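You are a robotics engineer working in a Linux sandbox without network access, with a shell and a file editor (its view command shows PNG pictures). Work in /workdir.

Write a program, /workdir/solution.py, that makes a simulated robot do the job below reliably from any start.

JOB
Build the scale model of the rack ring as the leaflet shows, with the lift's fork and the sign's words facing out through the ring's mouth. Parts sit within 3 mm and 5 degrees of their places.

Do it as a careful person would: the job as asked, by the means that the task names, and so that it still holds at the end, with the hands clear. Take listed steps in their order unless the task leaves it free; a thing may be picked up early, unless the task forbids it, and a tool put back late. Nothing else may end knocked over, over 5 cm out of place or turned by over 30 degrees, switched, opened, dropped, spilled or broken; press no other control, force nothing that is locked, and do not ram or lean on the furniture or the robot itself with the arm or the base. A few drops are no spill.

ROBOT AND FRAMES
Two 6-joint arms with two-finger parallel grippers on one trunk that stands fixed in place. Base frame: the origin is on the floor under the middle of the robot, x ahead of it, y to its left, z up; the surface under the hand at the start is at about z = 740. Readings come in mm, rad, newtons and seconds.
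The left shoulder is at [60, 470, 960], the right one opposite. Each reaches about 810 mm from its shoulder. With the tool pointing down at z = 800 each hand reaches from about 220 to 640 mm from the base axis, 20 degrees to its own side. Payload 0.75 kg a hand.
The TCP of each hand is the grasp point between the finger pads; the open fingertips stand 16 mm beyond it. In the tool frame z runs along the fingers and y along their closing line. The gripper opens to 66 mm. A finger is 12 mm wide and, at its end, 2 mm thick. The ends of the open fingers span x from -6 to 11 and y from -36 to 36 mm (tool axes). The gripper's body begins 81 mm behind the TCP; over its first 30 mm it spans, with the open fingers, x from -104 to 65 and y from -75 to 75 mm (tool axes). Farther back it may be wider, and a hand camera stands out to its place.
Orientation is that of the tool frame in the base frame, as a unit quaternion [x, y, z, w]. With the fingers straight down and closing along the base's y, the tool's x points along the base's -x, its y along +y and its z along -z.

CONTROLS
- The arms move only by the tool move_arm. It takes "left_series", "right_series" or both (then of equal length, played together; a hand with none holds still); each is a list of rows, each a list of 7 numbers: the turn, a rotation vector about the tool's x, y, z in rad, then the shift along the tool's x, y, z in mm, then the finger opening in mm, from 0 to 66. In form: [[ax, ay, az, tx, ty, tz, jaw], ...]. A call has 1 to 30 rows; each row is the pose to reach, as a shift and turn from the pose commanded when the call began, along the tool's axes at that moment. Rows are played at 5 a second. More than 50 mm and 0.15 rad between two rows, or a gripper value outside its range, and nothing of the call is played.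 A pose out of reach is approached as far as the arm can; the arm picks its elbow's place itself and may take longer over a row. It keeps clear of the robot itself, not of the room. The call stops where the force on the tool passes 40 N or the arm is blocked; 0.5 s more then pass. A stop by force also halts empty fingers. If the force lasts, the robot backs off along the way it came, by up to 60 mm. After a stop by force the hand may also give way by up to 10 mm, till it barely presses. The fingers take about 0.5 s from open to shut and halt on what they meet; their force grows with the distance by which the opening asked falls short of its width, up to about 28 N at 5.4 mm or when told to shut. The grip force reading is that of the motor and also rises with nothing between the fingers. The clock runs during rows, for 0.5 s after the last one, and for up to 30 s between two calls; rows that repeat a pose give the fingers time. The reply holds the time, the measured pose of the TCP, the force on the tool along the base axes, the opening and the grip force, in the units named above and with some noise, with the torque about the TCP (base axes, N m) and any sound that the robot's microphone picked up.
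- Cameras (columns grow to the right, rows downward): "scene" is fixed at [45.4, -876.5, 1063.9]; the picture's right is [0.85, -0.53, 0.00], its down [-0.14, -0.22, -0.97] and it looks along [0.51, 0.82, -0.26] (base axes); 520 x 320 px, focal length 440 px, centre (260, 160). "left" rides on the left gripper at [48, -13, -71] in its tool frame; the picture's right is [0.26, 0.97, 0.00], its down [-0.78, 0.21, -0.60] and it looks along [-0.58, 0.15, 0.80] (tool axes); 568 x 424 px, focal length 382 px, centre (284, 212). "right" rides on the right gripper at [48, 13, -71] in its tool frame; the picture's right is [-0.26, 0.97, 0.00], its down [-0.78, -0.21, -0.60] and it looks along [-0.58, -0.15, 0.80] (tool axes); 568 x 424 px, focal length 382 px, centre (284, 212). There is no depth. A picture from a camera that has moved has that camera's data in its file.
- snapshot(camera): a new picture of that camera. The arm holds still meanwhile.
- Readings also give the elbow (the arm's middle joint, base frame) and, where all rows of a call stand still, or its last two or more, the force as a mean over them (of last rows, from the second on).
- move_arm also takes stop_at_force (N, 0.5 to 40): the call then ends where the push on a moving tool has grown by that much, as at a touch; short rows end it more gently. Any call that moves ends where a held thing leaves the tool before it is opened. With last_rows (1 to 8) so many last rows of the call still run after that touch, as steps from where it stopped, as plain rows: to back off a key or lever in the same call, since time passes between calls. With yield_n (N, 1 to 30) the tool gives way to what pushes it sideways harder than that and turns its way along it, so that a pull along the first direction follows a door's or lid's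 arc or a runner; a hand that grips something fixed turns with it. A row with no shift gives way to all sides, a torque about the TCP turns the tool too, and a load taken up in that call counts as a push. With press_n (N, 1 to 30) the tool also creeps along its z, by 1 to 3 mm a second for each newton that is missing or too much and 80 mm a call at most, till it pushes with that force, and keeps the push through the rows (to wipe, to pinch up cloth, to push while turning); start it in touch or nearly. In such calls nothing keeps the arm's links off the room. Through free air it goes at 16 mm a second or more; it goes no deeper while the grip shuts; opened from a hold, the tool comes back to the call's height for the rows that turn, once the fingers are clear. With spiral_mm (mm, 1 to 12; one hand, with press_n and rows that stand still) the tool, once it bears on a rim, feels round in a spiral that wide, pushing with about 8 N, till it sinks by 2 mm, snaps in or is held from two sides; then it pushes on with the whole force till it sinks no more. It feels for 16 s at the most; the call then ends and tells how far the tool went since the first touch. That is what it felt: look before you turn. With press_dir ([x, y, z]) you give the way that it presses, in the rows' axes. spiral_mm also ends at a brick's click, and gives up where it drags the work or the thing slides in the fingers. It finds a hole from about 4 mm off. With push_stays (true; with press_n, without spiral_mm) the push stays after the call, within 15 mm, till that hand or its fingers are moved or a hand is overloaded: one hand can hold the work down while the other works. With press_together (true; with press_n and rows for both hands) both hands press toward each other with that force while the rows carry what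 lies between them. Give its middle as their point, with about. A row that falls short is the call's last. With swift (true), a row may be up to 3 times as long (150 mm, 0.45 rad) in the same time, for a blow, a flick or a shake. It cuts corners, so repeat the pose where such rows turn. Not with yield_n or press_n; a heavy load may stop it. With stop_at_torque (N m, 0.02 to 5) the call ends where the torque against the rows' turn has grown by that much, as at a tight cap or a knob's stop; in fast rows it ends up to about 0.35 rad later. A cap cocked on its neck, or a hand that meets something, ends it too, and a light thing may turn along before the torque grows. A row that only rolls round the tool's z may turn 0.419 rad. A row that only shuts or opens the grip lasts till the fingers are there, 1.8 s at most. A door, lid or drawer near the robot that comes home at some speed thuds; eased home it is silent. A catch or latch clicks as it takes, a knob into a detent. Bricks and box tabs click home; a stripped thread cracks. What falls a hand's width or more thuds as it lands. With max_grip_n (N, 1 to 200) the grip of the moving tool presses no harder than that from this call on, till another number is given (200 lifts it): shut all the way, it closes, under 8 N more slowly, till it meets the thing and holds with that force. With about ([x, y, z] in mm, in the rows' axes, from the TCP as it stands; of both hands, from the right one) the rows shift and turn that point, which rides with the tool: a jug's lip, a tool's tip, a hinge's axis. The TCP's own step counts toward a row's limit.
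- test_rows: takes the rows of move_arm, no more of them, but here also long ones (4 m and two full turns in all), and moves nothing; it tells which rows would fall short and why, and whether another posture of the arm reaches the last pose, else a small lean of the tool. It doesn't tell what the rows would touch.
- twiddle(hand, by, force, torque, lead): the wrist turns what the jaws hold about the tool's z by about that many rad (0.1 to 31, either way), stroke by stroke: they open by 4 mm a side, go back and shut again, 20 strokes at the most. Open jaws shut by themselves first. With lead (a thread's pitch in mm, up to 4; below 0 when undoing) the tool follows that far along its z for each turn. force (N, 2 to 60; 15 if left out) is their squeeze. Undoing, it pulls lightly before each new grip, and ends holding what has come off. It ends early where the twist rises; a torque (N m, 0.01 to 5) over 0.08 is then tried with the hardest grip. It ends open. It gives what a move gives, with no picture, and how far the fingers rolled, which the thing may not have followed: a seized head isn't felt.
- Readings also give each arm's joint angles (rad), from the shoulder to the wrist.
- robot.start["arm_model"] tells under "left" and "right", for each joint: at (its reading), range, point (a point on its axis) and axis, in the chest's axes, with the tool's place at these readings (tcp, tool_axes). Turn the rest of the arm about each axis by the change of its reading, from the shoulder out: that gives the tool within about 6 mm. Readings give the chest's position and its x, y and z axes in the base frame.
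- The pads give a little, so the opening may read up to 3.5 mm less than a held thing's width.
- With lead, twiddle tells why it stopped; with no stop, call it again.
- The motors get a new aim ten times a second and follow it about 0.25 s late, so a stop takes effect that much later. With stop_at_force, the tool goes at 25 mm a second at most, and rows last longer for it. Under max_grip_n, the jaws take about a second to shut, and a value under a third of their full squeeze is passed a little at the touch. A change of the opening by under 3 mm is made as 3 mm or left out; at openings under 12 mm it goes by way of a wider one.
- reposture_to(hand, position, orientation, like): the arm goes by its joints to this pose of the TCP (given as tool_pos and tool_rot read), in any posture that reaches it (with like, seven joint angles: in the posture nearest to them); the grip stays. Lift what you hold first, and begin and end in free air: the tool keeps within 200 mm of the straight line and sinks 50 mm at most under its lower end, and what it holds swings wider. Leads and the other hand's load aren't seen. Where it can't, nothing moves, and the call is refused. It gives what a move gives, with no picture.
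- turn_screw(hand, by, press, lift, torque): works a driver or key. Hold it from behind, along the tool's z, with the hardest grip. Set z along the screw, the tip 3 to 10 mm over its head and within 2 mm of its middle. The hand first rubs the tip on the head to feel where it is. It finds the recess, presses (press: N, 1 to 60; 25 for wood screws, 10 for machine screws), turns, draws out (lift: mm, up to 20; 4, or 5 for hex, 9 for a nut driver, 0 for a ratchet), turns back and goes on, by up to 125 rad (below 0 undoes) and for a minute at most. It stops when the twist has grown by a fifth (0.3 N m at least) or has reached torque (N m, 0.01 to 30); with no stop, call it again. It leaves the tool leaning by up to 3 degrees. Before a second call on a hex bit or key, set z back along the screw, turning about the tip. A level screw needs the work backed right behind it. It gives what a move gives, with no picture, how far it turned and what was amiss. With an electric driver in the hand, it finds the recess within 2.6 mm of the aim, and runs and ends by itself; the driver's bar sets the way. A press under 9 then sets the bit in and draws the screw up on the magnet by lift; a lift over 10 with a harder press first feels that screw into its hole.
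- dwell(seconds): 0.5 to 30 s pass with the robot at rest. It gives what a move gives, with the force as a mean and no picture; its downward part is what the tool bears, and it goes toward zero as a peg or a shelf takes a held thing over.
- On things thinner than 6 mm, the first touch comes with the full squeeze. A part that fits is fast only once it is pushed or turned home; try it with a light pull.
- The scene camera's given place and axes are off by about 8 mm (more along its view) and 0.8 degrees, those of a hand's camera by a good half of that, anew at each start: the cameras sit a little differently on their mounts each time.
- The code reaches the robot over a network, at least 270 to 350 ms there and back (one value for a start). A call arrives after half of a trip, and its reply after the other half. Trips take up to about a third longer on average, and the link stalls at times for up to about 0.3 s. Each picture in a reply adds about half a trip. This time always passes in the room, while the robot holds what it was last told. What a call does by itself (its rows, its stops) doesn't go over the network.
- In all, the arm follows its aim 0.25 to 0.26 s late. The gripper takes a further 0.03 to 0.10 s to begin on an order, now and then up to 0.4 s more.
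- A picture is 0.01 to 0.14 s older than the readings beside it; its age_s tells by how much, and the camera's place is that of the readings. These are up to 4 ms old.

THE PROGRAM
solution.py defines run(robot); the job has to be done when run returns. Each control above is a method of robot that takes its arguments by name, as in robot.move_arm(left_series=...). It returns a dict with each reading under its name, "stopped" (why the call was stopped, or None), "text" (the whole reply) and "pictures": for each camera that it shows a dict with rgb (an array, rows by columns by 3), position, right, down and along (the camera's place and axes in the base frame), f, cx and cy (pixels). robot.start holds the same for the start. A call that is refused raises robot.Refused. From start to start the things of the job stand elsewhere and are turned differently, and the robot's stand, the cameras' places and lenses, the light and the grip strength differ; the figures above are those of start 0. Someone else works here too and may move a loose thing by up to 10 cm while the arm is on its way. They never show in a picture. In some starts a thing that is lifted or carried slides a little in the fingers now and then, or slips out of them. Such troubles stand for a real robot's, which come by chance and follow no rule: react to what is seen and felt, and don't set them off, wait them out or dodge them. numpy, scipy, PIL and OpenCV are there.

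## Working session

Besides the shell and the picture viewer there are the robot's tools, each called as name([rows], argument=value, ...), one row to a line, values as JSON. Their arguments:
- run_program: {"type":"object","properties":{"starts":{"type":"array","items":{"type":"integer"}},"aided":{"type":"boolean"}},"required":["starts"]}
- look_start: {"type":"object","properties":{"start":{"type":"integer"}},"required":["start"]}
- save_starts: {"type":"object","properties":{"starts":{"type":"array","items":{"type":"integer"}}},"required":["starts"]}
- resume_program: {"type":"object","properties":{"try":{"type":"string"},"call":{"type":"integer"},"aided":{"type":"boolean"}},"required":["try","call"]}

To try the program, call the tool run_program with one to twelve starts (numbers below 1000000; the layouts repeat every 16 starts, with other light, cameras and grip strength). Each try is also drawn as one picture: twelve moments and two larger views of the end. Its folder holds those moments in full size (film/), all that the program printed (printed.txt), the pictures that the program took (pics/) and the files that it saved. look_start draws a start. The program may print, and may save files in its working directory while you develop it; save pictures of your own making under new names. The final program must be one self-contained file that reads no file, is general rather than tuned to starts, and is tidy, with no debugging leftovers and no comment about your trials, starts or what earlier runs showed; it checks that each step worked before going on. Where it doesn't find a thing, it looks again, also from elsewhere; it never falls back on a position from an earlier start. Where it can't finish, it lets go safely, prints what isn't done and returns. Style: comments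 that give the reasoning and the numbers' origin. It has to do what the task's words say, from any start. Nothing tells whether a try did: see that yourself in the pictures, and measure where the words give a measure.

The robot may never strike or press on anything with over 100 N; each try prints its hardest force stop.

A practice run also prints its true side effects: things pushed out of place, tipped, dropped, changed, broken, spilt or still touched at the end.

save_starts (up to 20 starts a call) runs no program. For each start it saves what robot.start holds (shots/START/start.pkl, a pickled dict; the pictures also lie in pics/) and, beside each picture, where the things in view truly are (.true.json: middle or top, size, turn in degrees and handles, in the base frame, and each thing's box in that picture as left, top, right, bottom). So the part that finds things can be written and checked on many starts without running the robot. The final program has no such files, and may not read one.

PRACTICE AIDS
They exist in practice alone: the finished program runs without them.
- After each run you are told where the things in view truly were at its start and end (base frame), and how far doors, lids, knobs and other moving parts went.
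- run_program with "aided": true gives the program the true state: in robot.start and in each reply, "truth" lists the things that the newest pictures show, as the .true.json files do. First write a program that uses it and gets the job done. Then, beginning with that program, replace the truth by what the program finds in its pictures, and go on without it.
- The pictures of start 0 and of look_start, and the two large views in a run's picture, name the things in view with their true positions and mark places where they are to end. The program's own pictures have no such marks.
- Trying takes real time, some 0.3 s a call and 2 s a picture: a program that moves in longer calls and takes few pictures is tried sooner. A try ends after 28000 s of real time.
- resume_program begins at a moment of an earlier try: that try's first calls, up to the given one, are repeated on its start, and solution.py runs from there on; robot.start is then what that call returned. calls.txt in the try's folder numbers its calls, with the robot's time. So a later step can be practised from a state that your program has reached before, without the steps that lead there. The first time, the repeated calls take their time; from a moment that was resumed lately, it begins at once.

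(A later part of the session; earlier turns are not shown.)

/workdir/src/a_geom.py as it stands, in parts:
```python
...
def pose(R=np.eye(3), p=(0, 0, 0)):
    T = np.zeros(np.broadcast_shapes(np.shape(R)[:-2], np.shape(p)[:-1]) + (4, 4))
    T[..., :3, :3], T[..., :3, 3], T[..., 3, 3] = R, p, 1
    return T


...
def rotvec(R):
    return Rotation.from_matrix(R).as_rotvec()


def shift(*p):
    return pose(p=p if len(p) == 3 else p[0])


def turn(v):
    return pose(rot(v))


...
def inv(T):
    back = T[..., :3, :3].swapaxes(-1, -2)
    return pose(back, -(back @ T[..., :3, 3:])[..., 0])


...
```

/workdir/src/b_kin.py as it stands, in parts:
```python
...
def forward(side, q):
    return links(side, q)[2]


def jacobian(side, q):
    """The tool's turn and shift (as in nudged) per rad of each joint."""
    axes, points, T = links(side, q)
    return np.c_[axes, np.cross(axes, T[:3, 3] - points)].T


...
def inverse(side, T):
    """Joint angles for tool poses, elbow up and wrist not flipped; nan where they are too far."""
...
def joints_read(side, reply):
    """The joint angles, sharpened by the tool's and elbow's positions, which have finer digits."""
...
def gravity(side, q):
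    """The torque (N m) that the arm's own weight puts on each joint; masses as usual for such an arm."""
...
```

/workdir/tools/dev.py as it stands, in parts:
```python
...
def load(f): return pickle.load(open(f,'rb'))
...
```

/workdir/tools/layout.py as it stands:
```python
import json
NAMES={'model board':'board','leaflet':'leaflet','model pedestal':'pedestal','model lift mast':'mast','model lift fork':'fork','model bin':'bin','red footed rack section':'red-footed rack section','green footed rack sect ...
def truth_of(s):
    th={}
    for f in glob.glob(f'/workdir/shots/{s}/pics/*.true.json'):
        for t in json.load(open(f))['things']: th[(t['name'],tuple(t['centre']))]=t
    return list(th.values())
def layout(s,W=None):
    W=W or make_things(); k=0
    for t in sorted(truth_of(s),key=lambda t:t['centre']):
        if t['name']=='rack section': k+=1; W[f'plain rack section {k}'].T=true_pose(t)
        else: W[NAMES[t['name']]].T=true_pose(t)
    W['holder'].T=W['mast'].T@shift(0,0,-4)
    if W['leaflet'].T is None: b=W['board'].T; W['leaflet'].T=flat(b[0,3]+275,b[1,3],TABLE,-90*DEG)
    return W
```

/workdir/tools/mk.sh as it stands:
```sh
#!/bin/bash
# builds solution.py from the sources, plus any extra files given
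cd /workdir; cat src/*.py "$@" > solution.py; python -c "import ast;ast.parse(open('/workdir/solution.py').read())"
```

```bash
cd /workdir && python - <<'E'
exec(open('/workdir/tools/dev.py').read())
np.set_printoptions(precision=1)
q0,LOG=load('runs/008_start6/fric.pkl')
for s in q0: print(s,q0[s],gravity(s,q0[s]))
for l in LOG:
    D=l['D'][-1]
    print(f"{l['tag']:11s} {l['clock']:6.1f} {D[0]*1000:4.0f}",' '.join(f'{v:6.1f}' for v in (l['left']-D)*1000),' |',' '.join(f'{v:6.1f}' for v in (l['right']-D)*1000), l['leftF'])
E
```

```text
left [0.7 0.4 1.6 0.  0.8 0.7] [0.  6.7 3.5 0.  0.3 0. ]
right [0.4 0.1 1.9 0.  1.1 0.4] [0.  4.7 3.2 0.  0.1 0. ]
ramp           5.6   60   -6.8    7.3   -3.4   -1.5    3.8  -10.2  |   -4.3    1.5    7.5   -3.7   -8.4   -1.1 [0.7, -0.1, 1.2]
hold           6.6   60   -6.4    7.5   -0.2   -1.2    4.0  -10.1  |   -4.1    3.8    7.7   -0.4   -7.8   -1.0 [0.7, -0.5, 1.1]
hold           7.7   60   -6.3    7.2    1.1   -1.3    3.7  -10.1  |   -3.9    4.0    7.9   -0.6   -7.7   -0.9 [-0.3, 0.3, 1.5]
hold           8.8   60   -6.1    7.4    1.3   -1.2    3.7  -10.1  |   -3.8    5.0    7.8   -0.4   -7.3   -0.9 [0.0, 0.6, 1.5]
hold           9.8   60   -6.4    7.8    1.8   -1.1    4.0  -10.1  |   -3.9    5.0    8.0   -0.4   -7.3   -1.0 [-0.7, 0.1, 1.2]
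hold          10.9   60   -6.2    8.0    2.1   -1.1    4.0  -10.1  |   -3.9    4.7    9.2   -0.4   -7.6   -1.0 [-0.2, 0.2, 0.3]
ramp          12.8    0    4.8   33.2   13.2    2.5    9.8    4.6  |    7.8   25.3   16.2   -0.6    3.6    6.9 [0.6, -0.8, -3.1]
hold          13.9    0    4.5   32.8   12.7    2.3    9.6    4.6  |    8.0   24.6   15.7   -2.0   -0.7    7.0 [-0.5, -0.4, -2.9]
hold          14.9    0    4.4   32.5   11.6    2.5    9.5    4.9  |    7.8   24.4   15.3   -2.0   -0.7    7.0 [0.9, -0.4, -2.6]
hold          16.0    0    4.3   32.2   11.2    2.5    9.4    4.9  |    6.9   24.4   14.1   -1.6   -0.5    6.8 [0.7, -0.8, -3.1]
hold          17.1    0    4.2   31.3   10.7    2.6    9.5    4.6  |    6.8   23.3   14.0   -1.6   -0.6    6.8 [1.1, -1.5, -2.2]
hold          18.2    0    4.2   31.4    9.3    2.4    9.8    4.5  |    6.7   23.1   13.8   -1.7   -0.5    6.8 [0.2, -0.6, -2.4]
ramp          20.1  -60    0.7   29.8   18.2    6.9    6.6   -3.3  |    7.3   19.7   15.8    0.8   10.7    3.5 [0.9, -0.5, -2.6]
hold          21.1  -60    0.3   28.0   18.1    7.2    4.5   -5.0  |    7.1   19.0   13.4    0.5   10.5    3.5 [0.9, -2.1, -2.0]
hold          22.2  -60    0.3   28.1   16.9    7.0    4.9   -5.1  |    7.0   18.8   13.0    0.4   10.5    3.5 [0.9, -2.3, -2.3]
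hold          23.3  -60    0.2   27.6   16.7    7.0    5.0   -5.1  |    6.9   18.9   11.4    0.3   10.6    3.4 [1.6, -1.6, -1.5]
hold          24.4  -60    0.1   26.6   16.8    6.8    4.8   -5.1  |    6.7   18.7   10.9    0.5   10.5    3.4 [0.9, -1.3, -1.9]
hold          25.4  -60   -0.1   26.3   16.4    7.0    4.6   -5.1  |    6.6   18.5   10.6    0.6    9.3    1.8 [0.3, -1.9, -1.8]
ramp          27.5    0   -7.2    6.3    3.0   -2.5    1.0   -2.4  |   -6.9    4.5    0.1    0.0    1.6   -9.3 [-0.2, 0.7, 2.0]
hold          28.6    0   -6.5    6.7    4.2   -0.6    5.4   -2.4  |   -5.3    5.4    0.2   -0.2    1.9   -5.4 [-1.4, 1.8, 1.8]
hold          29.7    0   -6.4    7.5    3.9   -0.6    5.5   -2.4  |   -5.7    4.9    1.2   -0.4    1.5   -5.4 [-1.9, 0.2, 1.2]
hold          30.7    0   -6.3    7.6    4.1   -0.6    5.5   -2.4  |   -5.6    5.0    1.5   -0.4    1.5   -5.4 [-1.1, 1.5, 1.2]
hold          31.8    0   -6.5    7.7    4.1   -0.9    5.6   -2.4  |   -5.6    5.1    1.7   -0.3    1.5   -5.4 [-0.8, 0.2, 0.1]
hold          32.9    0   -6.4    8.0    4.0   -0.9    5.6   -2.4  |   -5.1    5.4    2.1   -0.3    1.8   -5.3 [-0.4, 0.3, 1.5]
stair         33.9    0   -6.4    8.2    4.2   -0.7    5.8   -2.4  |   -4.9    5.6    2.3   -0.2    1.7   -5.3 [-1.0, 1.1, 0.6]
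stair         35.1   -3   -2.8   11.4    7.3    7.6    5.8   -8.3  |   -1.7    8.4    5.8    2.8    3.7   -2.2 [-0.6, -0.1, -0.2]
stair         36.2   -6   -0.4   14.3   10.4    1.3    1.7   -5.2  |    1.3   11.5    9.1    5.8    5.0    0.8 [2.1, -0.5, 1.2]
stair         37.3   -9    2.6   17.3   13.4    4.2    2.7   -3.4  |    4.5   14.5   11.9    3.6    4.6    3.4 [-0.7, -0.7, -0.3]
stair         38.5  -12    4.8   20.3   16.4   -1.0    0.6   -4.1  |    6.4   17.6   14.2    4.9    2.8    4.8 [-0.5, 0.5, -0.6]
stair         39.6  -15    7.6   23.0   18.9   -1.1    4.7   -1.1  |    7.1   20.4   16.6    1.3    2.4    5.9 [-2.0, 0.5, -1.8]
stair         40.7  -18    9.9   25.7   20.0   -3.7    4.3    3.5  |    5.1   19.6   18.9    1.9   -1.9    5.7 [1.5, -1.4, -2.1]
stair         41.7  -21    4.4   27.9   18.5    4.7    5.6    1.5  |    6.8   21.8   14.3   -1.5    5.2    7.0 [-0.7, -0.3, -1.6]
stair         42.8  -24    6.3   30.5   21.1    3.9   -0.4    2.6  |    4.4   19.2   14.9    3.1    4.5    2.7 [1.2, -1.3, -2.4]
stair         43.8  -27    3.6   33.4   17.3    7.0    1.4   -3.1  |    5.7   20.7   16.7    5.8    2.5    3.8 [0.8, -1.6, -2.3]
stair         44.9  -30    4.2   31.6   20.4    9.6   -4.3   -3.4  |    8.2   22.0   14.0    2.3    7.2    4.9 [1.7, -2.2, -2.1]
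stair         45.9  -33    5.2   34.3   17.6    3.0    3.9   -0.1  |    6.5   24.7   11.8    5.0    8.2    4.5 [-0.6, -0.4, -3.2]
stair         47.0  -36    5.3   31.9   20.0    5.7    4.4   -1.2  |    5.5   22.3   13.2    3.1    0.6    3.5 [0.2, -1.1, -3.6]
stair         48.1  -39    5.6   32.0   16.6    8.7    6.7   -3.2  |    5.6   23.7   12.9    0.9    5.3    5.6 [0.1, -0.7, -3.2]
stair         49.1  -42    3.5   30.1   17.8    7.7    7.5   -7.3  |    3.1   24.8   15.7    3.7    1.7    3.5 [0.3, -0.7, -1.8]
stair         50.3  -45    6.1   29.6   19.9    4.4    5.7   -2.4  |   -0.7   22.7   15.7    5.0    2.9   -2.3 [0.1, -0.1, -2.4]
stair         51.4  -48    6.5   30.3   20.3    1.6    4.7    0.8  |    2.4   25.1   15.9    3.0    2.2    0.7 [1.1, -1.1, -2.4]
stair         52.7  -51    8.2   28.3   21.9    4.6    5.2   -1.0  |    3.3   26.5   14.0    4.0    4.0    1.8 [1.4, -1.7, -2.3]
stair         53.8  -54    7.0   31.2   18.0    4.5    6.1   -0.4  |    6.3   25.9   15.4    3.2    4.1    3.1 [-0.6, -0.5, -2.6]
stair         54.8  -57    9.8   32.5   17.8    0.5    5.8    4.5  |    5.7   25.7   16.7    2.6   -0.8    2.5 [0.5, -1.5, -2.4]
stair         55.8  -60    7.3   33.8   17.9   -0.2    6.1    7.9  |    6.0   25.4   12.9    2.0    7.7    3.6 [0.2, -0.5, -2.4]
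stair         56.9  -57    4.2   30.9   13.6   -3.1    5.7    4.6  |    2.9   21.9    8.4   -2.0    0.3    0.7 [-0.1, -0.3, -2.4]
stair         58.2  -54    0.6   27.3   11.0    4.4    4.3    1.5  |   -0.2   17.7    6.7    0.1   -0.5   -2.4 [1.4, -1.1, -1.5]
stair         59.2  -51   -1.9   24.3    7.3   -2.2    6.8   -1.4  |   -3.0   15.0    4.6    0.6   -3.2   -5.2 [-1.4, 1.4, -1.6]
stair         60.3  -48   -4.8   20.9    4.7    3.9   -0.2   -3.3  |   -3.4   12.3    2.3   -3.0   -3.3   -4.1 [2.3, -2.3, 0.3]
stair         61.4  -45   -7.5   18.5    2.2    2.7    0.9   -4.5  |   -5.8    9.0    2.5   -1.9   -2.9   -4.5 [1.4, -1.3, 0.1]
stair         62.4  -42   -9.2   15.1    1.8    6.7    4.0   -7.2  |   -7.1    6.2    4.9    0.3   -5.8   -7.1 [2.0, -1.8, 0.9]
stair         63.6  -39   -7.1   12.2    5.0    1.6    3.1  -10.2  |   -5.4    4.2    5.5   -2.9   -4.8   -3.2 [2.7, -0.6, 1.5]
stair         64.6  -36   -7.0    9.5    9.0    0.6   -1.2   -6.0  |   -8.5    8.3    4.3    0.7   -1.0   -6.3 [1.7, 0.3, 2.1]
stair         65.7  -33   -6.3    6.6    9.3   -2.4   -3.3   -2.5  |   -6.3    5.3    4.9    1.5   -5.9   -5.4 [0.6, -0.5, 1.8]
stair         66.8  -30   -6.0    3.8   13.5   -2.3   -6.2   -0.0  |   -5.5    5.5    2.2   -1.0   -5.0   -3.3 [-0.1, 0.8, 0.0]
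stair         67.9  -27   -6.7    5.9   10.9   -0.4   -4.0   -1.5  |   -6.9    5.8    3.5    1.1   -2.6   -5.2 [-1.4, 0.7, 0.4]
stair         69.0  -24   -8.2    4.8    8.0    0.7   -0.9   -4.2  |   -5.0    5.1    1.7   -2.0   -4.1   -2.0 [0.2, 0.3, 1.9]
stair         70.1  -21   -8.4    5.9    5.1    1.0    2.7   -5.4  |   -7.3    5.2    1.7    0.2   -1.5   -4.1 [-0.4, 1.7, 1.0]
stair         71.1  -18   -7.4    3.5    6.3    6.8    4.6   -7.0  |    0.2    3.5    3.9   -2.9   -3.7    5.5 [-0.8, 0.7, 1.5]
stair         72.2  -15   -4.2    5.6    5.2   -3.5    0.0    2.4  |   -1.4    6.5    0.9   -0.9    1.0    3.9 [1.4, -1.1, 1.4]
stair         73.6  -12   -6.7    6.7    7.5    4.5    0.6   -4.1  |    1.1    8.8    1.1   -2.0   -2.8    0.7 [-0.7, 1.1, 1.1]
stair         74.9   -9   -3.2    6.8    7.5   -5.2   -4.1    4.6  |   -1.8    8.9   -0.3   -1.0   -3.5   -0.7 [0.2, 1.6, 1.6]
stair         76.0   -6   -3.9    5.0    6.4   -5.4   -4.1    2.1  |   -3.7    9.7   -1.1    0.6    0.8   -1.4 [0.6, -0.3, 3.2]
stair         77.0   -3   -6.1    8.5    3.6   -3.0   -0.2   -1.0  |   -4.3    6.9   -0.0   -2.0   -0.6   -1.2 [-0.1, 0.8, 0.3]
stair         78.2    0   -8.1    9.8    0.4    4.2    3.0   -4.4  |   -4.3    3.8    1.6   -5.1   -2.7    1.6 [0.3, 0.1, 1.2]
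ramp          80.1   60   -1.5    7.5   -0.3   -3.4   -1.2    0.7  |   -6.1    3.2   -2.5   -2.0    0.6   -6.3 [0.9, -0.4, 2.2]
ramp          81.9    0    6.8   34.5   18.0   -4.6    3.9    4.6  |    3.7   21.3   17.0    2.5    4.2    3.0 [0.6, -0.7, -2.6]
dither1_28    88.6    0    0.6   20.9   10.2   -0.9    1.9    1.4  |    1.5   16.1    5.2    0.0    6.4    1.6 [-0.5, 0.2, -1.5]
hold          89.6    0    0.7   21.3    9.2   -0.7    2.3    1.4  |    1.4   16.2    5.1   -0.0    6.3    1.6 [-1.5, -0.5, -1.2]
ramp          91.6   60   -1.8    3.9    6.5   -6.7   -3.2    2.6  |   -2.9    2.6    4.3   -2.1   -6.5    0.7 [1.3, 0.1, 1.5]
ramp          93.7    0    3.7   27.8   21.4    6.5   -1.4    1.5  |    8.0   29.6   10.5    5.1    1.3    4.8 [1.0, -1.7, -1.6]
dither2_28   100.3    0    1.0   19.4   10.1    2.5   -1.2   -2.2  |   -0.7   16.0    7.0    1.9   -3.5   -0.2 [1.0, -2.1, 0.1]
hold         101.4    0    1.0   19.3   10.0    2.5   -1.1   -2.2  |   -0.5   15.6    7.8    2.1   -3.9   -0.2 [0.8, -1.7, -0.6]
ramp         103.3   60   -5.4    1.0    1.7   -3.2    1.6   -4.0  |   -8.4    0.2    7.3    1.0   -8.1   -8.4 [0.4, 0.0, 1.6]
ramp         105.1    0    1.8   31.4   17.5    0.7    0.5   -2.2  |    2.8   23.3   16.6    7.0    3.4   -2.4 [0.5, -1.9, -2.3]
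dither2_12   108.6    0    0.1   20.0   11.5   -0.5   -1.5   -0.4  |    1.2   13.0    6.7    1.9   -0.5   -2.3 [0.6, -1.1, -0.9]
hold         109.8    0    0.1   19.9   11.4   -0.5   -1.5   -0.4  |    1.2   13.0    6.7    1.9   -0.5   -2.3 [0.1, -1.1, 0.1]
ramp         111.6   60   -5.5    4.3    1.8   -4.7    1.9   -3.1  |   -5.0    8.9   -4.0   -4.6   -0.8   -4.3 [0.4, -0.1, 1.3]
ramp         113.5    0    4.2   31.5   21.1    6.3    0.4    1.6  |    6.5   24.5   15.5    2.3    1.4    3.2 [0.1, -1.1, -1.4]
dither3_28   120.1    0    0.1   18.8   11.8   -0.4    5.8    1.6  |    0.3   13.8    6.9    2.1   -2.3   -2.5 [-2.4, 0.5, -0.1]
hold         121.2    0   -0.2   18.6   11.7    0.5    5.6    1.5  |    0.3   13.8    6.9    2.1   -2.3   -2.5 [-1.6, 1.3, -1.1]
ramp         123.1  -60    8.4   35.5   16.3   -7.5    4.8   17.8  |    8.2   25.8   15.9    0.6    3.7   12.6 [0.0, -0.4, -3.7]
ramp         124.9    0   -4.6    7.7    2.4   -2.1   -1.0   -5.1  |   -4.5    2.0    0.3   -3.4   -0.4   -2.5 [-1.2, 0.8, 1.5]
dither1_28   131.6    0   -0.5   20.6    7.6    1.2    3.8   -3.8  |    0.5   13.2    6.6    2.4    1.4   -4.0 [1.0, -1.9, 0.6]
hold         132.7    0   -0.5   20.6    7.6    1.2    3.8   -3.8  |    0.7   13.2    6.6    2.2    1.4   -2.4 [0.4, -1.0, -0.2]
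ramp         134.7  -60    3.3   34.0   11.1    5.4   13.2    1.7  |    8.0   18.9   13.0    4.1    9.3    3.8 [0.9, -0.4, -1.2]
ramp         136.6    0   -3.9    1.7    9.1   -6.5   -1.3   -7.3  |   -5.6    3.5    2.8   -3.5   -5.9   -7.5 [1.2, -0.4, 2.3]
dither2_28   143.3    0   -1.1   20.6    7.2   -4.2    2.5    3.0  |   -0.2   15.7    4.6    2.2    3.5   -0.2 [1.8, -0.7, 0.6]
hold         144.3    0   -1.0   20.5    7.3   -4.1    2.6    3.0  |   -0.2   15.7    4.6    2.2    3.5   -0.2 [2.4, -1.3, 0.2]
ramp         146.2  -60    0.4   31.2   15.6    5.4    9.8    0.4  |    0.9   27.1   17.9    6.4    0.3   -2.9 [0.3, 0.3, -4.2]
ramp         148.0    0   -2.2    3.0    6.1   -1.9   -3.0   -3.8  |   -6.1    3.7   -2.0    0.1   -0.3   -4.0 [0.1, -0.3, 1.2]
dither2_12   151.5    0   -0.6   13.9   11.7   -0.4   -3.6   -0.1  |   -0.4   16.2    2.3    1.8    4.8   -0.6 [0.6, -0.6, 0.3]
hold         152.6    0   -0.6   14.0   11.7   -0.4   -3.6   -0.1  |   -0.4   16.2    2.3    1.8    4.8   -0.6 [0.5, 0.1, -0.3]
ramp         154.4  -60    6.4   31.4   25.5   -3.4   -0.1    8.9  |    3.0   23.9   14.2    5.9    8.9    3.9 [-0.3, -0.6, -2.6]
ramp         156.3    0   -6.0    5.0    1.9    2.5    0.4  -12.3  |   -3.9    0.7    5.1   -1.8   -7.4   -4.2 [0.8, 0.6, 1.2]
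dither3_28   163.0    0    1.1   18.3    9.0   -2.2    5.4    0.0  |    1.6   16.3    7.4    3.2   -0.4   -0.3 [0.3, -0.3, -0.3]
hold         164.0    0    1.1   18.3    9.0   -2.2    5.4    0.0  |    1.4   16.2    7.3    3.1   -0.4   -0.3 [1.3, -1.6, 0.0]
```

```bash
cd /workdir && cat > tools/x_fric.py <<'E'


import pickle
def run(robot):
    LOG=[]; cmd={}
    def repo(side,q):
        T=forward(side,q); r=robot.reposture_to(hand=side,position=T[:3,3].tolist(),orientation=Rotation.from_matrix(T[:3,:3]).as_quat().tolist(),like=[q[0],q[1],0.0,*q[2:]]); cmd[side]=q; return r
    def rows(side,Q):
        M=inv(forward(side,cmd[side]))@forward(side,Q); return [[*map(float,rotvec(m[:3,:3])),*map(float,m[:3,3]),66.0] for m in M]
    def play(tag,D,**kw):
        D=np.atleast_2d(D); r=robot.move_arm(**{s+'_series':rows(s,q0[s]+D) for s in q0},**kw)
        for s in q0: cmd[s]=q0[s]+D[-1]
        LOG.append(dict(tag=tag,D=D,clock=r['clock'],**{s:joints_read(s,r)-q0[s] for s in q0},**{s+'F':r[s+'_contact_force'] for s in q0})); return r
    down=pose(np.diag([-1.,1,-1]))
    q0={'left':inverse('left',shift(450,120,930)@turn(np.array([-0.3,-0.3,0]))@down),'right':inverse('right',shift(380,-330,930)@down)}
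    for s in q0: r=repo(s,q0[s])
    e=np.eye(6)*1e-3
    k=np.arange(12); amp=(1-k/12)*np.where((k//2)%2,1,-1)
    play('dither',np.r_[amp,0][:,None]*np.array([14,22,-22,14,14,18])*1e-3)
    for size in (0.001,0.1,0.5,2):
        for k in range(8): play(f'q1_{size}',e[0]*size*(k%2==0))
    for k in range(8): play('q6_2',e[5]*2*(k%2==0))
    for k in range(8): play('q1_2slow',np.linspace(k%2,1-k%2,7)[1:,None]*e[0]*2)
    for k in range(8): play('q1_2rep',np.tile(e[0]*2*(k%2==0),(4,1)))
    for k in range(8): play('outback',np.array([e[0]*2,e[0]*0]))
    for k in range(8): play('q5stair',e[4]*2*k)
    for k in range(12): play('q5stair',e[4]*2*(7-k))
    pickle.dump((q0,LOG),open('fric.pkl','wb'))
E
tools/mk.sh tools/x_fric.py
```

```text
(no output)
```

run_program(starts=[6], aided=true)

```text
start 6: the program ran to its end; ended at 112 s after 87 calls; force stops 0; side effects: none; picture: runs/009_start6/film.png
truly, at the start (base frame, mm): model board middle [416.0, 24.0, 750.0], turned -94.0 degrees; red footed rack section middle [365.0, 425.0, 800.0], turned -22.0 degrees; rack section middle [275.0, 298.0, 794.0], turned 146.0 degrees; rack section middle [412.0, 287.0, 794.0], turned 90.0 degrees; rack section middle [559.0, 307.0, 794.0], turned 8.0 degrees; green footed rack section middle [600.0, -355.0, 800.0], turned 149.0 degrees; model pedestal middle [354.0, -180.0, 753.0], turned -91.0 degrees; model lift mast middle [457.0, -230.0, 788.0], turned -90.0 degrees; model lift fork middle [328.0, -447.0, 749.0], turned 146.0 degrees; model bin middle [580.0, -157.0, 748.0], turned 84.0 degrees; model tie beam middle [430.0, -383.0, 744.0], turned 116.0 degrees; model sign middle [519.0, -230.0, 760.0], turned -90.0 degrees
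truly, at the end (base frame, mm): model board middle [416.0, 24.0, 750.0], turned -94.0 degrees; red footed rack section middle [365.0, 425.0, 800.0], turned -22.0 degrees; rack section middle [275.0, 298.0, 794.0], turned 146.0 degrees; rack section middle [412.0, 287.0, 794.0], turned 90.0 degrees; rack section middle [559.0, 307.0, 794.0], turned 8.0 degrees; green footed rack section middle [600.0, -355.0, 800.0], turned 149.0 degrees; model pedestal middle [354.0, -180.0, 753.0], turned -91.0 degrees; model lift mast middle [457.0, -230.0, 788.0], turned -90.0 degrees; model lift fork middle [328.0, -447.0, 749.0], turned 146.0 degrees; model bin middle [580.0, -157.0, 748.0], turned 84.0 degrees; model tie beam middle [430.0, -383.0, 744.0], turned 116.0 degrees; model sign middle [519.0, -230.0, 760.0], turned -90.0 degrees; leaflet middle [744.0, -16.0, 873.0], turned -91.0 degrees
```

```bash
cd /workdir && python - <<'E'
exec(open('/workdir/tools/dev.py').read())
np.set_printoptions(precision=1)
q0,LOG=load(sorted(glob.glob('runs/*/fric.pkl'))[-1])
for l in LOG:
    D=l['D'][-1]
    print(f"{l['tag']:9s} {D.sum()*1000:3.0f}",' '.join(f'{v:5.1f}' for v in (l['left'])*1000),' |',' '.join(f'{v:5.1f}' for v in (l['right'])*1000))
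E
```

```text
dither      0  -1.3  19.6   7.3  -4.6   2.8   2.7  |  -0.4   9.6  11.9   3.1  -3.6   2.9
q1_0.001    0  -1.2  19.0   7.9  -4.6   2.8   2.7  |  -0.4   9.5  11.9   3.1  -3.5   2.9
q1_0.001    0  -1.2  19.0   7.9  -4.6   2.8   2.7  |  -0.2   9.7  11.4   3.2  -3.3   3.0
q1_0.001    0  -1.0  19.0   7.9  -4.5   2.8   2.7  |  -0.2   9.7  11.2   3.2  -2.6   3.0
q1_0.001    0  -0.9  19.0   8.0  -4.5   2.9   2.7  |  -0.3   9.7  11.0   3.1  -2.7   2.9
q1_0.001    0  -0.9  19.0   8.0  -4.5   2.9   2.7  |  -0.3   9.7  11.0   3.1  -2.7   2.9
q1_0.001    0  -0.8  18.9   8.1  -4.5   3.0   2.7  |  -0.1   9.7  10.9   3.2  -2.7   3.0
q1_0.001    0  -0.7  18.9   8.0  -4.4   2.9   2.7  |  -0.1   9.7  10.9   3.2  -2.7   3.0
q1_0.001    0  -0.6  18.9   8.1  -4.4   3.0   2.8  |  -0.1   9.7  10.9   3.2  -2.7   3.0
q1_0.1      0  -0.3  19.0   8.0  -4.3   3.8   2.8  |  -0.1   9.7  10.9   3.2  -2.7   3.0
q1_0.1      0  -0.2  18.9   7.8  -4.3   3.7   2.8  |  -0.1   9.7  10.9   3.2  -2.7   3.0
q1_0.1      0  -0.4  18.9   7.7  -2.5   3.9   2.6  |  -0.1   9.7  10.9   3.2  -2.7   3.0
q1_0.1      0  -0.4  18.8   7.6  -2.5   3.9   2.6  |  -0.1   9.7  10.9   3.2  -2.7   3.0
q1_0.1      0  -0.4  18.7   7.7  -2.5   3.6   2.6  |  -0.2   9.6  10.8   3.2  -2.7   3.0
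q1_0.1      0  -0.3  18.6   7.8  -2.5   3.7   2.6  |  -0.4  10.3  10.4   3.6  -2.7   2.1
q1_0.1      0  -0.3  18.7   7.3  -2.5   3.4   2.6  |  -0.5  10.3  10.4   3.5  -2.6   2.1
q1_0.1      0  -0.3  18.6   7.8  -2.5   2.8   2.6  |  -0.4  10.4  10.4   3.2  -2.5   0.1
q1_0.5      0  -0.4  18.0   9.0  -2.5   2.4   2.6  |  -0.5  10.3  10.2   3.2  -2.6   0.1
q1_0.5      0  -0.4  18.0   9.0  -2.5   2.4   2.6  |  -0.6  10.2  10.4   3.1  -2.4   0.1
q1_0.5      0  -0.4  18.0   9.0  -2.5   2.4   2.6  |  -0.7  10.2  10.5   3.0  -2.4   0.1
q1_0.5      0  -0.4  18.0   9.0  -2.5   2.4   2.6  |  -0.7  10.2  10.5   3.0  -2.4   0.1
q1_0.5      0  -0.4  18.0   9.0  -2.5   2.4   2.6  |  -0.7  10.3  10.5   3.0  -2.5   0.1
q1_0.5      0  -0.3  18.0   9.1  -2.4   2.4   2.6  |  -0.7  10.3  10.5   3.0  -2.5   0.1
q1_0.5      0  -0.4  17.8   9.3  -2.5   2.4   2.6  |  -0.7   9.5  11.0   3.1  -2.5   0.1
q1_0.5      0  -0.2  17.7   9.3  -2.4   2.3   2.6  |  -0.8   9.5  10.9   3.3  -2.7   0.0
q1_2        2  -0.1  17.8   9.3  -2.6   2.5   2.6  |  -0.8  10.1  10.5   3.3  -2.5   0.0
q1_2        0  -0.0  17.7   9.4  -2.6   2.6   2.6  |  -0.8  10.2  10.2   3.5   1.0   0.0
q1_2        2  -0.0  17.7   9.4  -2.6   2.6   2.6  |  -0.9   9.4  10.4   3.4   0.8   0.0
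q1_2        0   0.1  17.7   9.5  -2.5   2.7   2.6  |  -0.8   9.6  10.3   3.5   0.6   0.0
q1_2        2   0.1  17.6   9.6  -2.5   0.6   2.6  |  -0.8   9.6  10.3   3.5   0.6   0.0
q1_2        0   0.6  17.3  10.7  -2.8   0.1   2.7  |  -0.8   9.6  10.3   3.5   0.6   0.0
q1_2        2   0.7  17.2  10.7  -2.7   0.1   2.8  |  -0.7   9.4  10.9   3.5  -0.6   0.0
q1_2        0   0.7  17.2  10.7  -2.7   0.1   2.8  |  -0.7   9.2  10.6   3.5   1.0   0.0
q6_2        2   0.7  17.2  10.7  -2.7   0.1   2.8  |  -0.7   9.8   9.5   3.5   1.3   0.0
q6_2        0   0.6  17.3  10.7  -2.8   0.1   2.7  |  -0.7   9.8   9.5   3.5   1.3   0.0
q6_2        2   0.6  17.3  10.7  -2.8   0.1   2.7  |  -0.9   9.4   9.3   3.4   1.5   0.0
q6_2        0   0.6  17.2  10.8  -2.6   0.4   2.8  |  -0.9   9.4   9.2   3.4   1.4  -0.0
q6_2        2   0.6  17.5   9.9  -2.6   0.9   2.8  |  -0.8  10.3   8.7   3.4   1.5   0.0
q6_2        0   0.6  17.5   9.9  -2.6   0.9   2.8  |  -1.0  10.2   8.7   3.3   1.5  -0.0
q6_2        2   0.6  17.5   9.9  -2.6   0.9   2.8  |  -1.0  10.3   8.6   3.3   1.4  -0.0
q6_2        0   0.6  17.5   9.9  -2.6   0.9   2.8  |  -1.3  10.0   8.5   3.1  -0.4  -0.0
q1_2slow    2   0.6  17.0  10.9  -2.5   0.5   2.8  |  -1.2  10.1   8.3   3.1  -0.5  -0.0
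q1_2slow    0   0.6  16.9  10.8  -2.5   0.5   2.8  |  -1.2  10.1   8.3   3.1  -0.5  -0.0
q1_2slow    2   0.7  17.4   9.3  -2.5   2.5   2.8  |  -1.2  10.4   8.0   3.1  -0.4  -0.0
q1_2slow    0   0.7  16.9  10.4  -2.5   2.1   2.8  |  -1.1  10.9   7.0   3.2   0.0  -0.0
q1_2slow    2   0.9  17.4   9.4  -2.7   2.7   2.8  |  -1.1  10.5   8.1   3.1  -2.4  -0.0
q1_2slow    0   0.8  17.1   9.3  -2.5   2.6   2.8  |  -1.1  10.6   8.0   3.2  -0.5  -0.0
q1_2slow    2   1.0  17.1   9.0  -2.6   2.3   2.8  |  -1.2  11.1   7.0   3.1  -0.2  -0.0
q1_2slow    0   0.8  17.3   9.3  -2.5   2.6   2.8  |  -1.2  11.1   7.0   3.1  -0.2  -0.0
q1_2rep     2   0.9  17.2   9.2  -2.5   2.5   2.8  |  -1.1  10.7   7.9   3.2  -0.6  -0.0
q1_2rep     0   0.9  17.1   9.2  -2.5   2.6   2.8  |  -1.1  10.7   8.1   3.2  -0.5  -0.0
q1_2rep     2   1.2  16.6   8.9  -2.3   2.7   2.9  |  -1.1  10.7   8.1   3.2  -0.5  -0.0
q1_2rep     0   1.3  16.7   9.3  -2.5   0.9   2.8  |  -1.2  10.7   8.4   3.1  -2.1  -0.0
q1_2rep     2   1.3  16.2  10.4  -2.5   0.5   2.8  |  -1.1  10.8   8.6   3.2  -2.1  -0.0
q1_2rep     0   1.2  15.7  11.0  -2.6   0.4   2.8  |  -1.5  10.8   8.6   4.5  -2.1  -0.2
q1_2rep     2   1.2  15.7  10.7  -2.4   2.3   2.9  |  -1.5  10.8   8.6   4.5  -2.1  -0.2
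q1_2rep     0   1.1  15.6  10.6  -2.4   2.3   2.9  |  -1.5  10.9   8.6   4.5  -2.1  -0.2
outback     0   1.1  15.6  10.6  -2.4   2.3   2.9  |  -1.5  10.8   8.7   4.5  -2.1  -0.2
outback     0   1.1  15.6  10.6  -2.4   2.3   2.9  |  -1.5  10.8   8.7   4.5  -2.1  -0.2
outback     0   1.3  15.3  10.8  -2.4   2.3   2.9  |  -1.5  10.8   8.7   4.5  -2.1  -0.2
outback     0   1.4  15.3  11.0  -2.8   3.5   2.5  |  -1.5  10.8   8.7   4.5  -2.1  -0.2
outback     0   1.4  15.1  10.7  -2.8   3.4   2.5  |  -1.5  10.8   8.6   4.5  -2.1  -0.2
outback     0   1.3  15.7   9.4  -2.8   3.9   2.5  |  -1.5  10.8   8.6   4.5  -2.1  -0.2
outback     0   1.2  15.7   9.3  -2.8   3.8   2.5  |  -1.5  10.8   8.7   4.5  -2.1  -0.2
outback     0   1.1  15.6   9.0  -2.4   3.5   2.9  |  -1.5  10.8   8.7   4.5  -2.1  -0.2
q5stair     0   1.2  16.2   8.5  -2.3   3.5   2.9  |  -1.5  10.8   8.7   4.5  -2.1  -0.2
q5stair     2   1.1  16.2   8.4  -2.4   3.5   2.9  |  -1.5  10.8   8.7   4.5  -2.1  -0.2
q5stair     4   1.1  16.2   8.4  -2.4   3.5   2.9  |  -1.5  10.8   8.9   4.5  -1.9  -0.2
q5stair     6   0.9  16.5   8.5   0.7  10.3   2.1  |  -0.7  10.8   8.9   3.5   6.6   0.0
q5stair     8   0.9  16.5   8.5   0.7  10.3   2.1  |  -0.7  10.8   9.0   3.7   6.9   0.0
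q5stair    10   1.0  16.7   7.7   0.7  10.9   2.1  |  -0.7  10.8   9.0   3.7   6.9   0.0
q5stair    12   1.0  16.7   7.7   0.7  10.9   2.1  |  -1.0  10.6   8.6   3.4  13.1  -0.0
q5stair    14   0.9  16.4   8.7   0.7  10.4   2.1  |  -1.0  10.8   8.6   3.3  13.5   0.0
q5stair    14   0.9  16.4   9.0   0.7  10.5   2.1  |  -1.8  10.7   8.8   3.6  13.6  -0.2
q5stair    12   0.9  15.9   9.4   0.7  10.4   2.1  |  -1.8  10.7   8.8   3.6  13.6  -0.2
q5stair    10   0.8  15.9   9.6   0.9  10.7   2.1  |  -1.0  10.7   8.8   3.2  13.6  -0.0
q5stair     8   0.7  15.9   9.7   0.9  10.8   2.1  |  -1.0  10.6   8.7   3.3  10.4  -0.0
q5stair     6   0.4  15.9   9.7   0.9  10.8   1.6  |  -1.0  10.6   8.7   3.3  10.4  -0.0
q5stair     4   0.2  15.8   9.7   0.9  10.8   1.6  |  -1.1  10.6   8.7   3.2  10.4  -0.0
q5stair     2   0.3  15.9   9.3   0.7   5.7   1.6  |  -0.9  10.4   9.0   3.0   6.7   0.0
q5stair     0   0.2  16.0   9.2   0.7   5.6   1.6  |  -0.9  10.3   8.6   3.0   6.6   0.0
q5stair    -2   0.2  15.9   9.1   0.7   5.7   1.6  |  -0.9  10.7   8.2   2.9   4.5   0.0
q5stair    -4   0.2  16.4   8.5   0.9   5.5   1.6  |  -1.1  10.6   8.1   3.0   4.1   0.0
q5stair    -6   0.2  15.9   8.9   0.8  -1.2   1.6  |  -1.1  10.7   8.2   3.0   1.6  -0.0
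q5stair    -8   0.2  16.3   7.9   0.8  -0.7   1.6  |  -1.1  11.2   6.9   3.0   1.8  -0.0
```

```bash
cd /workdir && ls -la --time-style=full-iso runs/009_start6 runs/008_start6 | head -30; ls -la --time-style=full-iso solution.py; python - <<'E'
exec(open('/workdir/tools/dev.py').read()); exec(open('/workdir/tools/layout.py').read())
P={}
for s in range(16):
    for t in truth_of(s): P.setdefault(t['name'],[]).append([*t['centre'][:2],t['foot_top_z'][0],t['yaw']])
for n,p in P.items(): p=np.array(p); print(n,len(p),p.min(0),p.max(0))
st=load('shots/3/start.pkl'); print([ (j['range']) for j in st['arm_model']['left']['joints']] if 'joints' in st['arm_model']['left'] else st['arm_model']['left'])
for s in range(16):
    st=load(f'shots/{s}/start.pkl'); print(s,st['left_tool_pos'],st['right_tool_pos'],st['left_tool_rot'],list(st['pictures']))
E
```

```text
runs/008_start6:
total 1504
drwxr-xr-x  4 agent agent    4096 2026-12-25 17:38:29.850117228 +0000 .
drwxr-xr-x 10 agent agent    4096 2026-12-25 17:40:44.802111167 +0000 ..
-rw-r--r--  1 agent agent    2096 1970-01-01 00:00:00.000000000 +0000 calls.txt
drwxr-xr-x  2 agent agent    4096 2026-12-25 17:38:29.830117229 +0000 film
-rw-r--r--  1 agent agent 1417328 1970-01-01 00:00:00.000000000 +0000 film.png
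-rw-r--r--  1 agent agent   46595 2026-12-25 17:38:19.234117704 +0000 fric.pkl
drwxr-xr-x  2 agent agent    4096 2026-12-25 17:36:54.575402273 +0000 pics
-rw-r--r--  1 agent agent    2079 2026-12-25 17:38:22.170117573 +0000 printed.txt
-rw-r--r--  1 agent agent   41008 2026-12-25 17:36:54.214545876 +0000 solution.py

runs/009_start6:
total 1296
drwxr-xr-x  4 agent agent    4096 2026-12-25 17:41:53.102108100 +0000 .
drwxr-xr-x 10 agent agent    4096 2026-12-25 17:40:44.802111167 +0000 ..
-rw-r--r--  1 agent agent    1658 1970-01-01 00:00:00.000000000 +0000 calls.txt
drwxr-xr-x  2 agent agent    4096 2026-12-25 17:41:53.082108101 +0000 film
-rw-r--r--  1 agent agent 1225792 1970-01-01 00:00:00.000000000 +0000 film.png
-rw-r--r--  1 agent agent   33680 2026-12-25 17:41:46.102150601 +0000 fric.pkl
drwxr-xr-x  2 agent agent    4096 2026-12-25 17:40:45.194111150 +0000 pics
-rw-r--r--  1 agent agent       0 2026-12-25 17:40:45.170195984 +0000 printed.txt
-rw-r--r--  1 agent agent   40398 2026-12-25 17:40:44.815276532 +0000 solution.py
-rw-r--r-- 1 agent agent 40398 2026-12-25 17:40:24.030112100 +0000 solution.py
model board 16 [ 380. -103.  740. -177.] [544.  97. 740.  -9.]
red footed rack section 16 [ 324.  270.  740. -163.] [620. 559. 740. 145.]
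rack section 48 [ 269.  129.  740. -175.] [735. 523. 740. 160.]
green footed rack section 16 [ 463. -535.  740. -106.] [ 704. -316.  740.  167.]
model pedestal 16 [ 272. -461.  740. -150.] [ 578. -180.  740.  176.]
model lift mast 16 [ 457. -330.  744.  -90.] [ 557. -130.  744.  -90.]
model lift fork 16 [ 284. -447.  740. -160.] [ 750. -133.  740.  162.]
model bin 16 [ 251. -402.  740. -179.] [670. -94. 740. 177.]
model tie beam 16 [ 298. -567.  740. -161.] [ 674. -150.  740.  121.]
model sign 16 [ 519. -330.  744.  -90.] [ 619. -130.  744.  -90.]
leaflet 5 [ 705. -164.  740. -110.] [761.  82. 740. -89.]
{'at': [0.89064, 0.22427, 0.0, 1.47201, 0.00017, 1.468, 0.88715], 'range': [[-3.05433, 3.05433], [-1.81514, 1.22173], [0.0, 0.0], [0.03491, 3.10669], [-3.05433, 3.05433], [-1.8326, 2.19911], [-3.05433, 3.05433]], 'point': [[60.0, 470.0, -48.0], [60.0, 470.0, 0.0], [60.0, 470.0, 0.0], [138.5, 373.0, 279.2], [263.3, 218.7, 254.2], [325.7, 141.6, 241.7], [324.2, 143.4, 137.0]], 'axis': [[0.0, 0.0, -1.0], [0.7775, 0.6289, 0.0], [0.0, 0.0, 0.0], [0.7775, 0.6289, 0.0], [-0.624, 0.7714, 0.1251], [0.7775, 0.6289, -0.0001], [0.0143, -0.0175, 0.9997]], 'slides': [False, False, False, False, False, False, False], 'tcp': [322.9, 145.1, 42.0], 'tool_axes': [[-0.9999, 0.0026, 0.0135], [0.0028, 0.9998, 0.0175], [-0.0135, 0.0175, -0.9998]]}
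0 [338.9, 98.6, 975.6] [330.0, -257.2, 1028.6] [0.003, 1.0, 0.009, -0.006] ['scene', 'right', 'left']
1 [338.1, 102.0, 1004.9] [370.8, -191.0, 1001.5] [0.003, 1.0, 0.009, -0.007] ['scene', 'right', 'left']
2 [323.1, 144.4, 1046.4] [348.9, -230.0, 1047.7] [0.002, 1.0, 0.009, -0.007] ['scene', 'right', 'left']
3 [322.8, 145.0, 1001.9] [341.1, -88.0, 1016.2] [0.002, 1.0, 0.009, -0.007] ['scene', 'right', 'left']
4 [286.9, -21.5, 947.3] [382.5, -385.8, 1077.2] [0.004, 1.0, 0.01, -0.005] ['scene', 'right', 'left']
5 [287.1, 31.0, 1060.2] [446.6, -317.1, 981.6] [0.003, 1.0, 0.01, -0.005] ['scene', 'right', 'left']
6 [326.8, 135.4, 1018.0] [274.9, -87.9, 1050.9] [0.001, 1.0, 0.008, -0.007] ['scene', 'right', 'left']
7 [345.5, 74.6, 1035.6] [354.1, -221.8, 1043.9] [0.002, 1.0, 0.009, -0.007] ['scene', 'right', 'left']
8 [277.0, 85.5, 1062.8] [408.7, -309.2, 1050.4] [0.002, 1.0, 0.01, -0.005] ['scene', 'right', 'left']
9 [336.7, 107.3, 1018.7] [401.7, -285.7, 1028.4] [0.002, 1.0, 0.009, -0.007] ['scene', 'right', 'left']
10 [340.7, 93.0, 990.0] [415.0, -248.0, 1023.8] [0.002, 1.0, 0.009, -0.007] ['scene', 'right', 'left']
11 [328.1, 131.0, 1047.9] [362.3, -206.2, 982.8] [0.003, 1.0, 0.008, -0.007] ['scene', 'right', 'left']
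12 [352.0, 2.9, 982.2] [443.1, -330.6, 970.7] [0.004, 1.0, 0.009, -0.007] ['scene', 'right', 'left']
13 [327.8, 131.4, 986.3] [362.9, -204.9, 997.3] [0.002, 1.0, 0.008, -0.007] ['scene', 'right', 'left']
14 [351.7, 28.6, 1016.5] [426.2, -333.5, 1037.0] [0.002, 1.0, 0.01, -0.007] ['scene', 'right', 'left']
15 [433.8, 271.7, 1010.5] [340.7, -86.0, 972.8] [0.002, 1.0, 0.004, -0.009] ['scene', 'right', 'left']
```

```bash
cd /workdir && python - <<'E'
exec(open('/workdir/tools/dev.py').read())
np.set_printoptions(precision=2)
R={'left':[],'right':[]}
for f in sorted(glob.glob('runs/006_start6/v_*.pkl')):
    d=load(f); side='left' if '/v_l' in f else 'right'
    r=d['read']; q=joints_read(side,r); qc=inverse(side,pose(d['cmd'][1],d['cmd'][0]))
    if not np.isfinite(qc).all() or np.abs(q-qc).max()>0.06: continue
    J=jacobian(side,q); tau=J.T@np.r_[r[side+'_ft_torque'],np.array(r[side+'_contact_force'])/1000]
    R[side].append((q-qc,gravity(side,q),tau))
for s in R:
    e,g,t=map(np.array,zip(*R[s])); print(s,len(e))
    for j in range(6):
        A=np.c_[e[:,j],g[:,j],np.ones(len(e))]; x=np.linalg.lstsq(A,t[:,j],rcond=None)[0]
        A2=np.c_[t[:,j],g[:,j],np.ones(len(e))]; y=np.linalg.lstsq(A2,e[:,j],rcond=None)[0]
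        print(j,'tau=',x,'res',np.std(A@x-t[:,j]).round(3),' lag(mrad)=',y*1000,np.std(A2@y-e[:,j])*1000,'tau range',np.percentile(t[:,j],[5,25,75,95]),'g',g[:,j].min().round(2),g[:,j].max().round(2))
E
```

```text
left 121
0 tau= [32.47  0.    0.03] res 0.431  lag(mrad)= [2.63 0.   1.14] 3.881419195600945 tau range [-0.66 -0.24  0.34  0.78] g 0.0 0.0
1 tau= [30.34  0.11 -1.22] res 0.557  lag(mrad)= [ 5.57 -3.53 46.63] 7.544115078474465 tau range [-0.77 -0.08  0.67  1.28] g 4.81 9.12
2 tau= [111.51  -0.18  -0.32] res 0.735  lag(mrad)= [  5.07   6.76 -13.02] 4.953325134889995 tau range [-1.47 -0.98  1.08  1.84] g 2.27 3.66
3 tau= [-7.78  0.07 -0.02] res 0.097  lag(mrad)= [-8.87 13.4  -3.28] 3.26697286865707 tau range [-0.15 -0.06  0.08  0.13] g -0.47 0.42
4 tau= [-36.24  -0.1    0.08] res 0.7  lag(mrad)= [-0.99  7.29 -0.29] 3.653751809458338 tau range [-0.96 -0.59  0.48  1.31] g -0.43 0.32
5 tau= [ 3.29 -0.27 -0.  ] res 0.031  lag(mrad)= [ 76.19 -17.85   2.67] 4.735865008507757 tau range [-0.06 -0.02  0.03  0.05] g -0.04 0.05
right 4
0 tau= [75.78  0.    0.77] res 0.41  lag(mrad)= [ 5.55  0.   -4.11] 3.507284089220088 tau range [0.06 0.63 1.1  1.31] g 0.0 0.0
1 tau= [33.81  0.52 -4.02] res 0.024  lag(mrad)= [ 27.69 -14.37 111.53] 0.6852392498887256 tau range [-0.89 -0.14  0.74  0.77] g 5.48 8.94
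2 tau= [-18.49   2.3   -5.78] res 0.061  lag(mrad)= [ -39.73   94.91 -235.92] 2.8492359666680676 tau range [-0.61  0.94  1.73  1.82] g 2.13 3.51
3 tau= [7.18 1.04 0.15] res 0.108  lag(mrad)= [13.76 -1.4   1.44] 4.733838749369155 tau range [-0.33 -0.27  0.02  0.09] g -0.44 -0.09
4 tau= [-54.5    1.85   1.28] res 0.144  lag(mrad)= [-10.43  18.69  12.3 ] 1.9932355678743803 tau range [0.57 1.06 1.5  1.93] g -0.53 0.16
5 tau= [ 0.2   1.42 -0.02] res 0.017  lag(mrad)= [18.69 88.45 -4.64] 5.130172505615186 tau range [-0.08 -0.04 -0.    0.03] g -0.05 0.03
```

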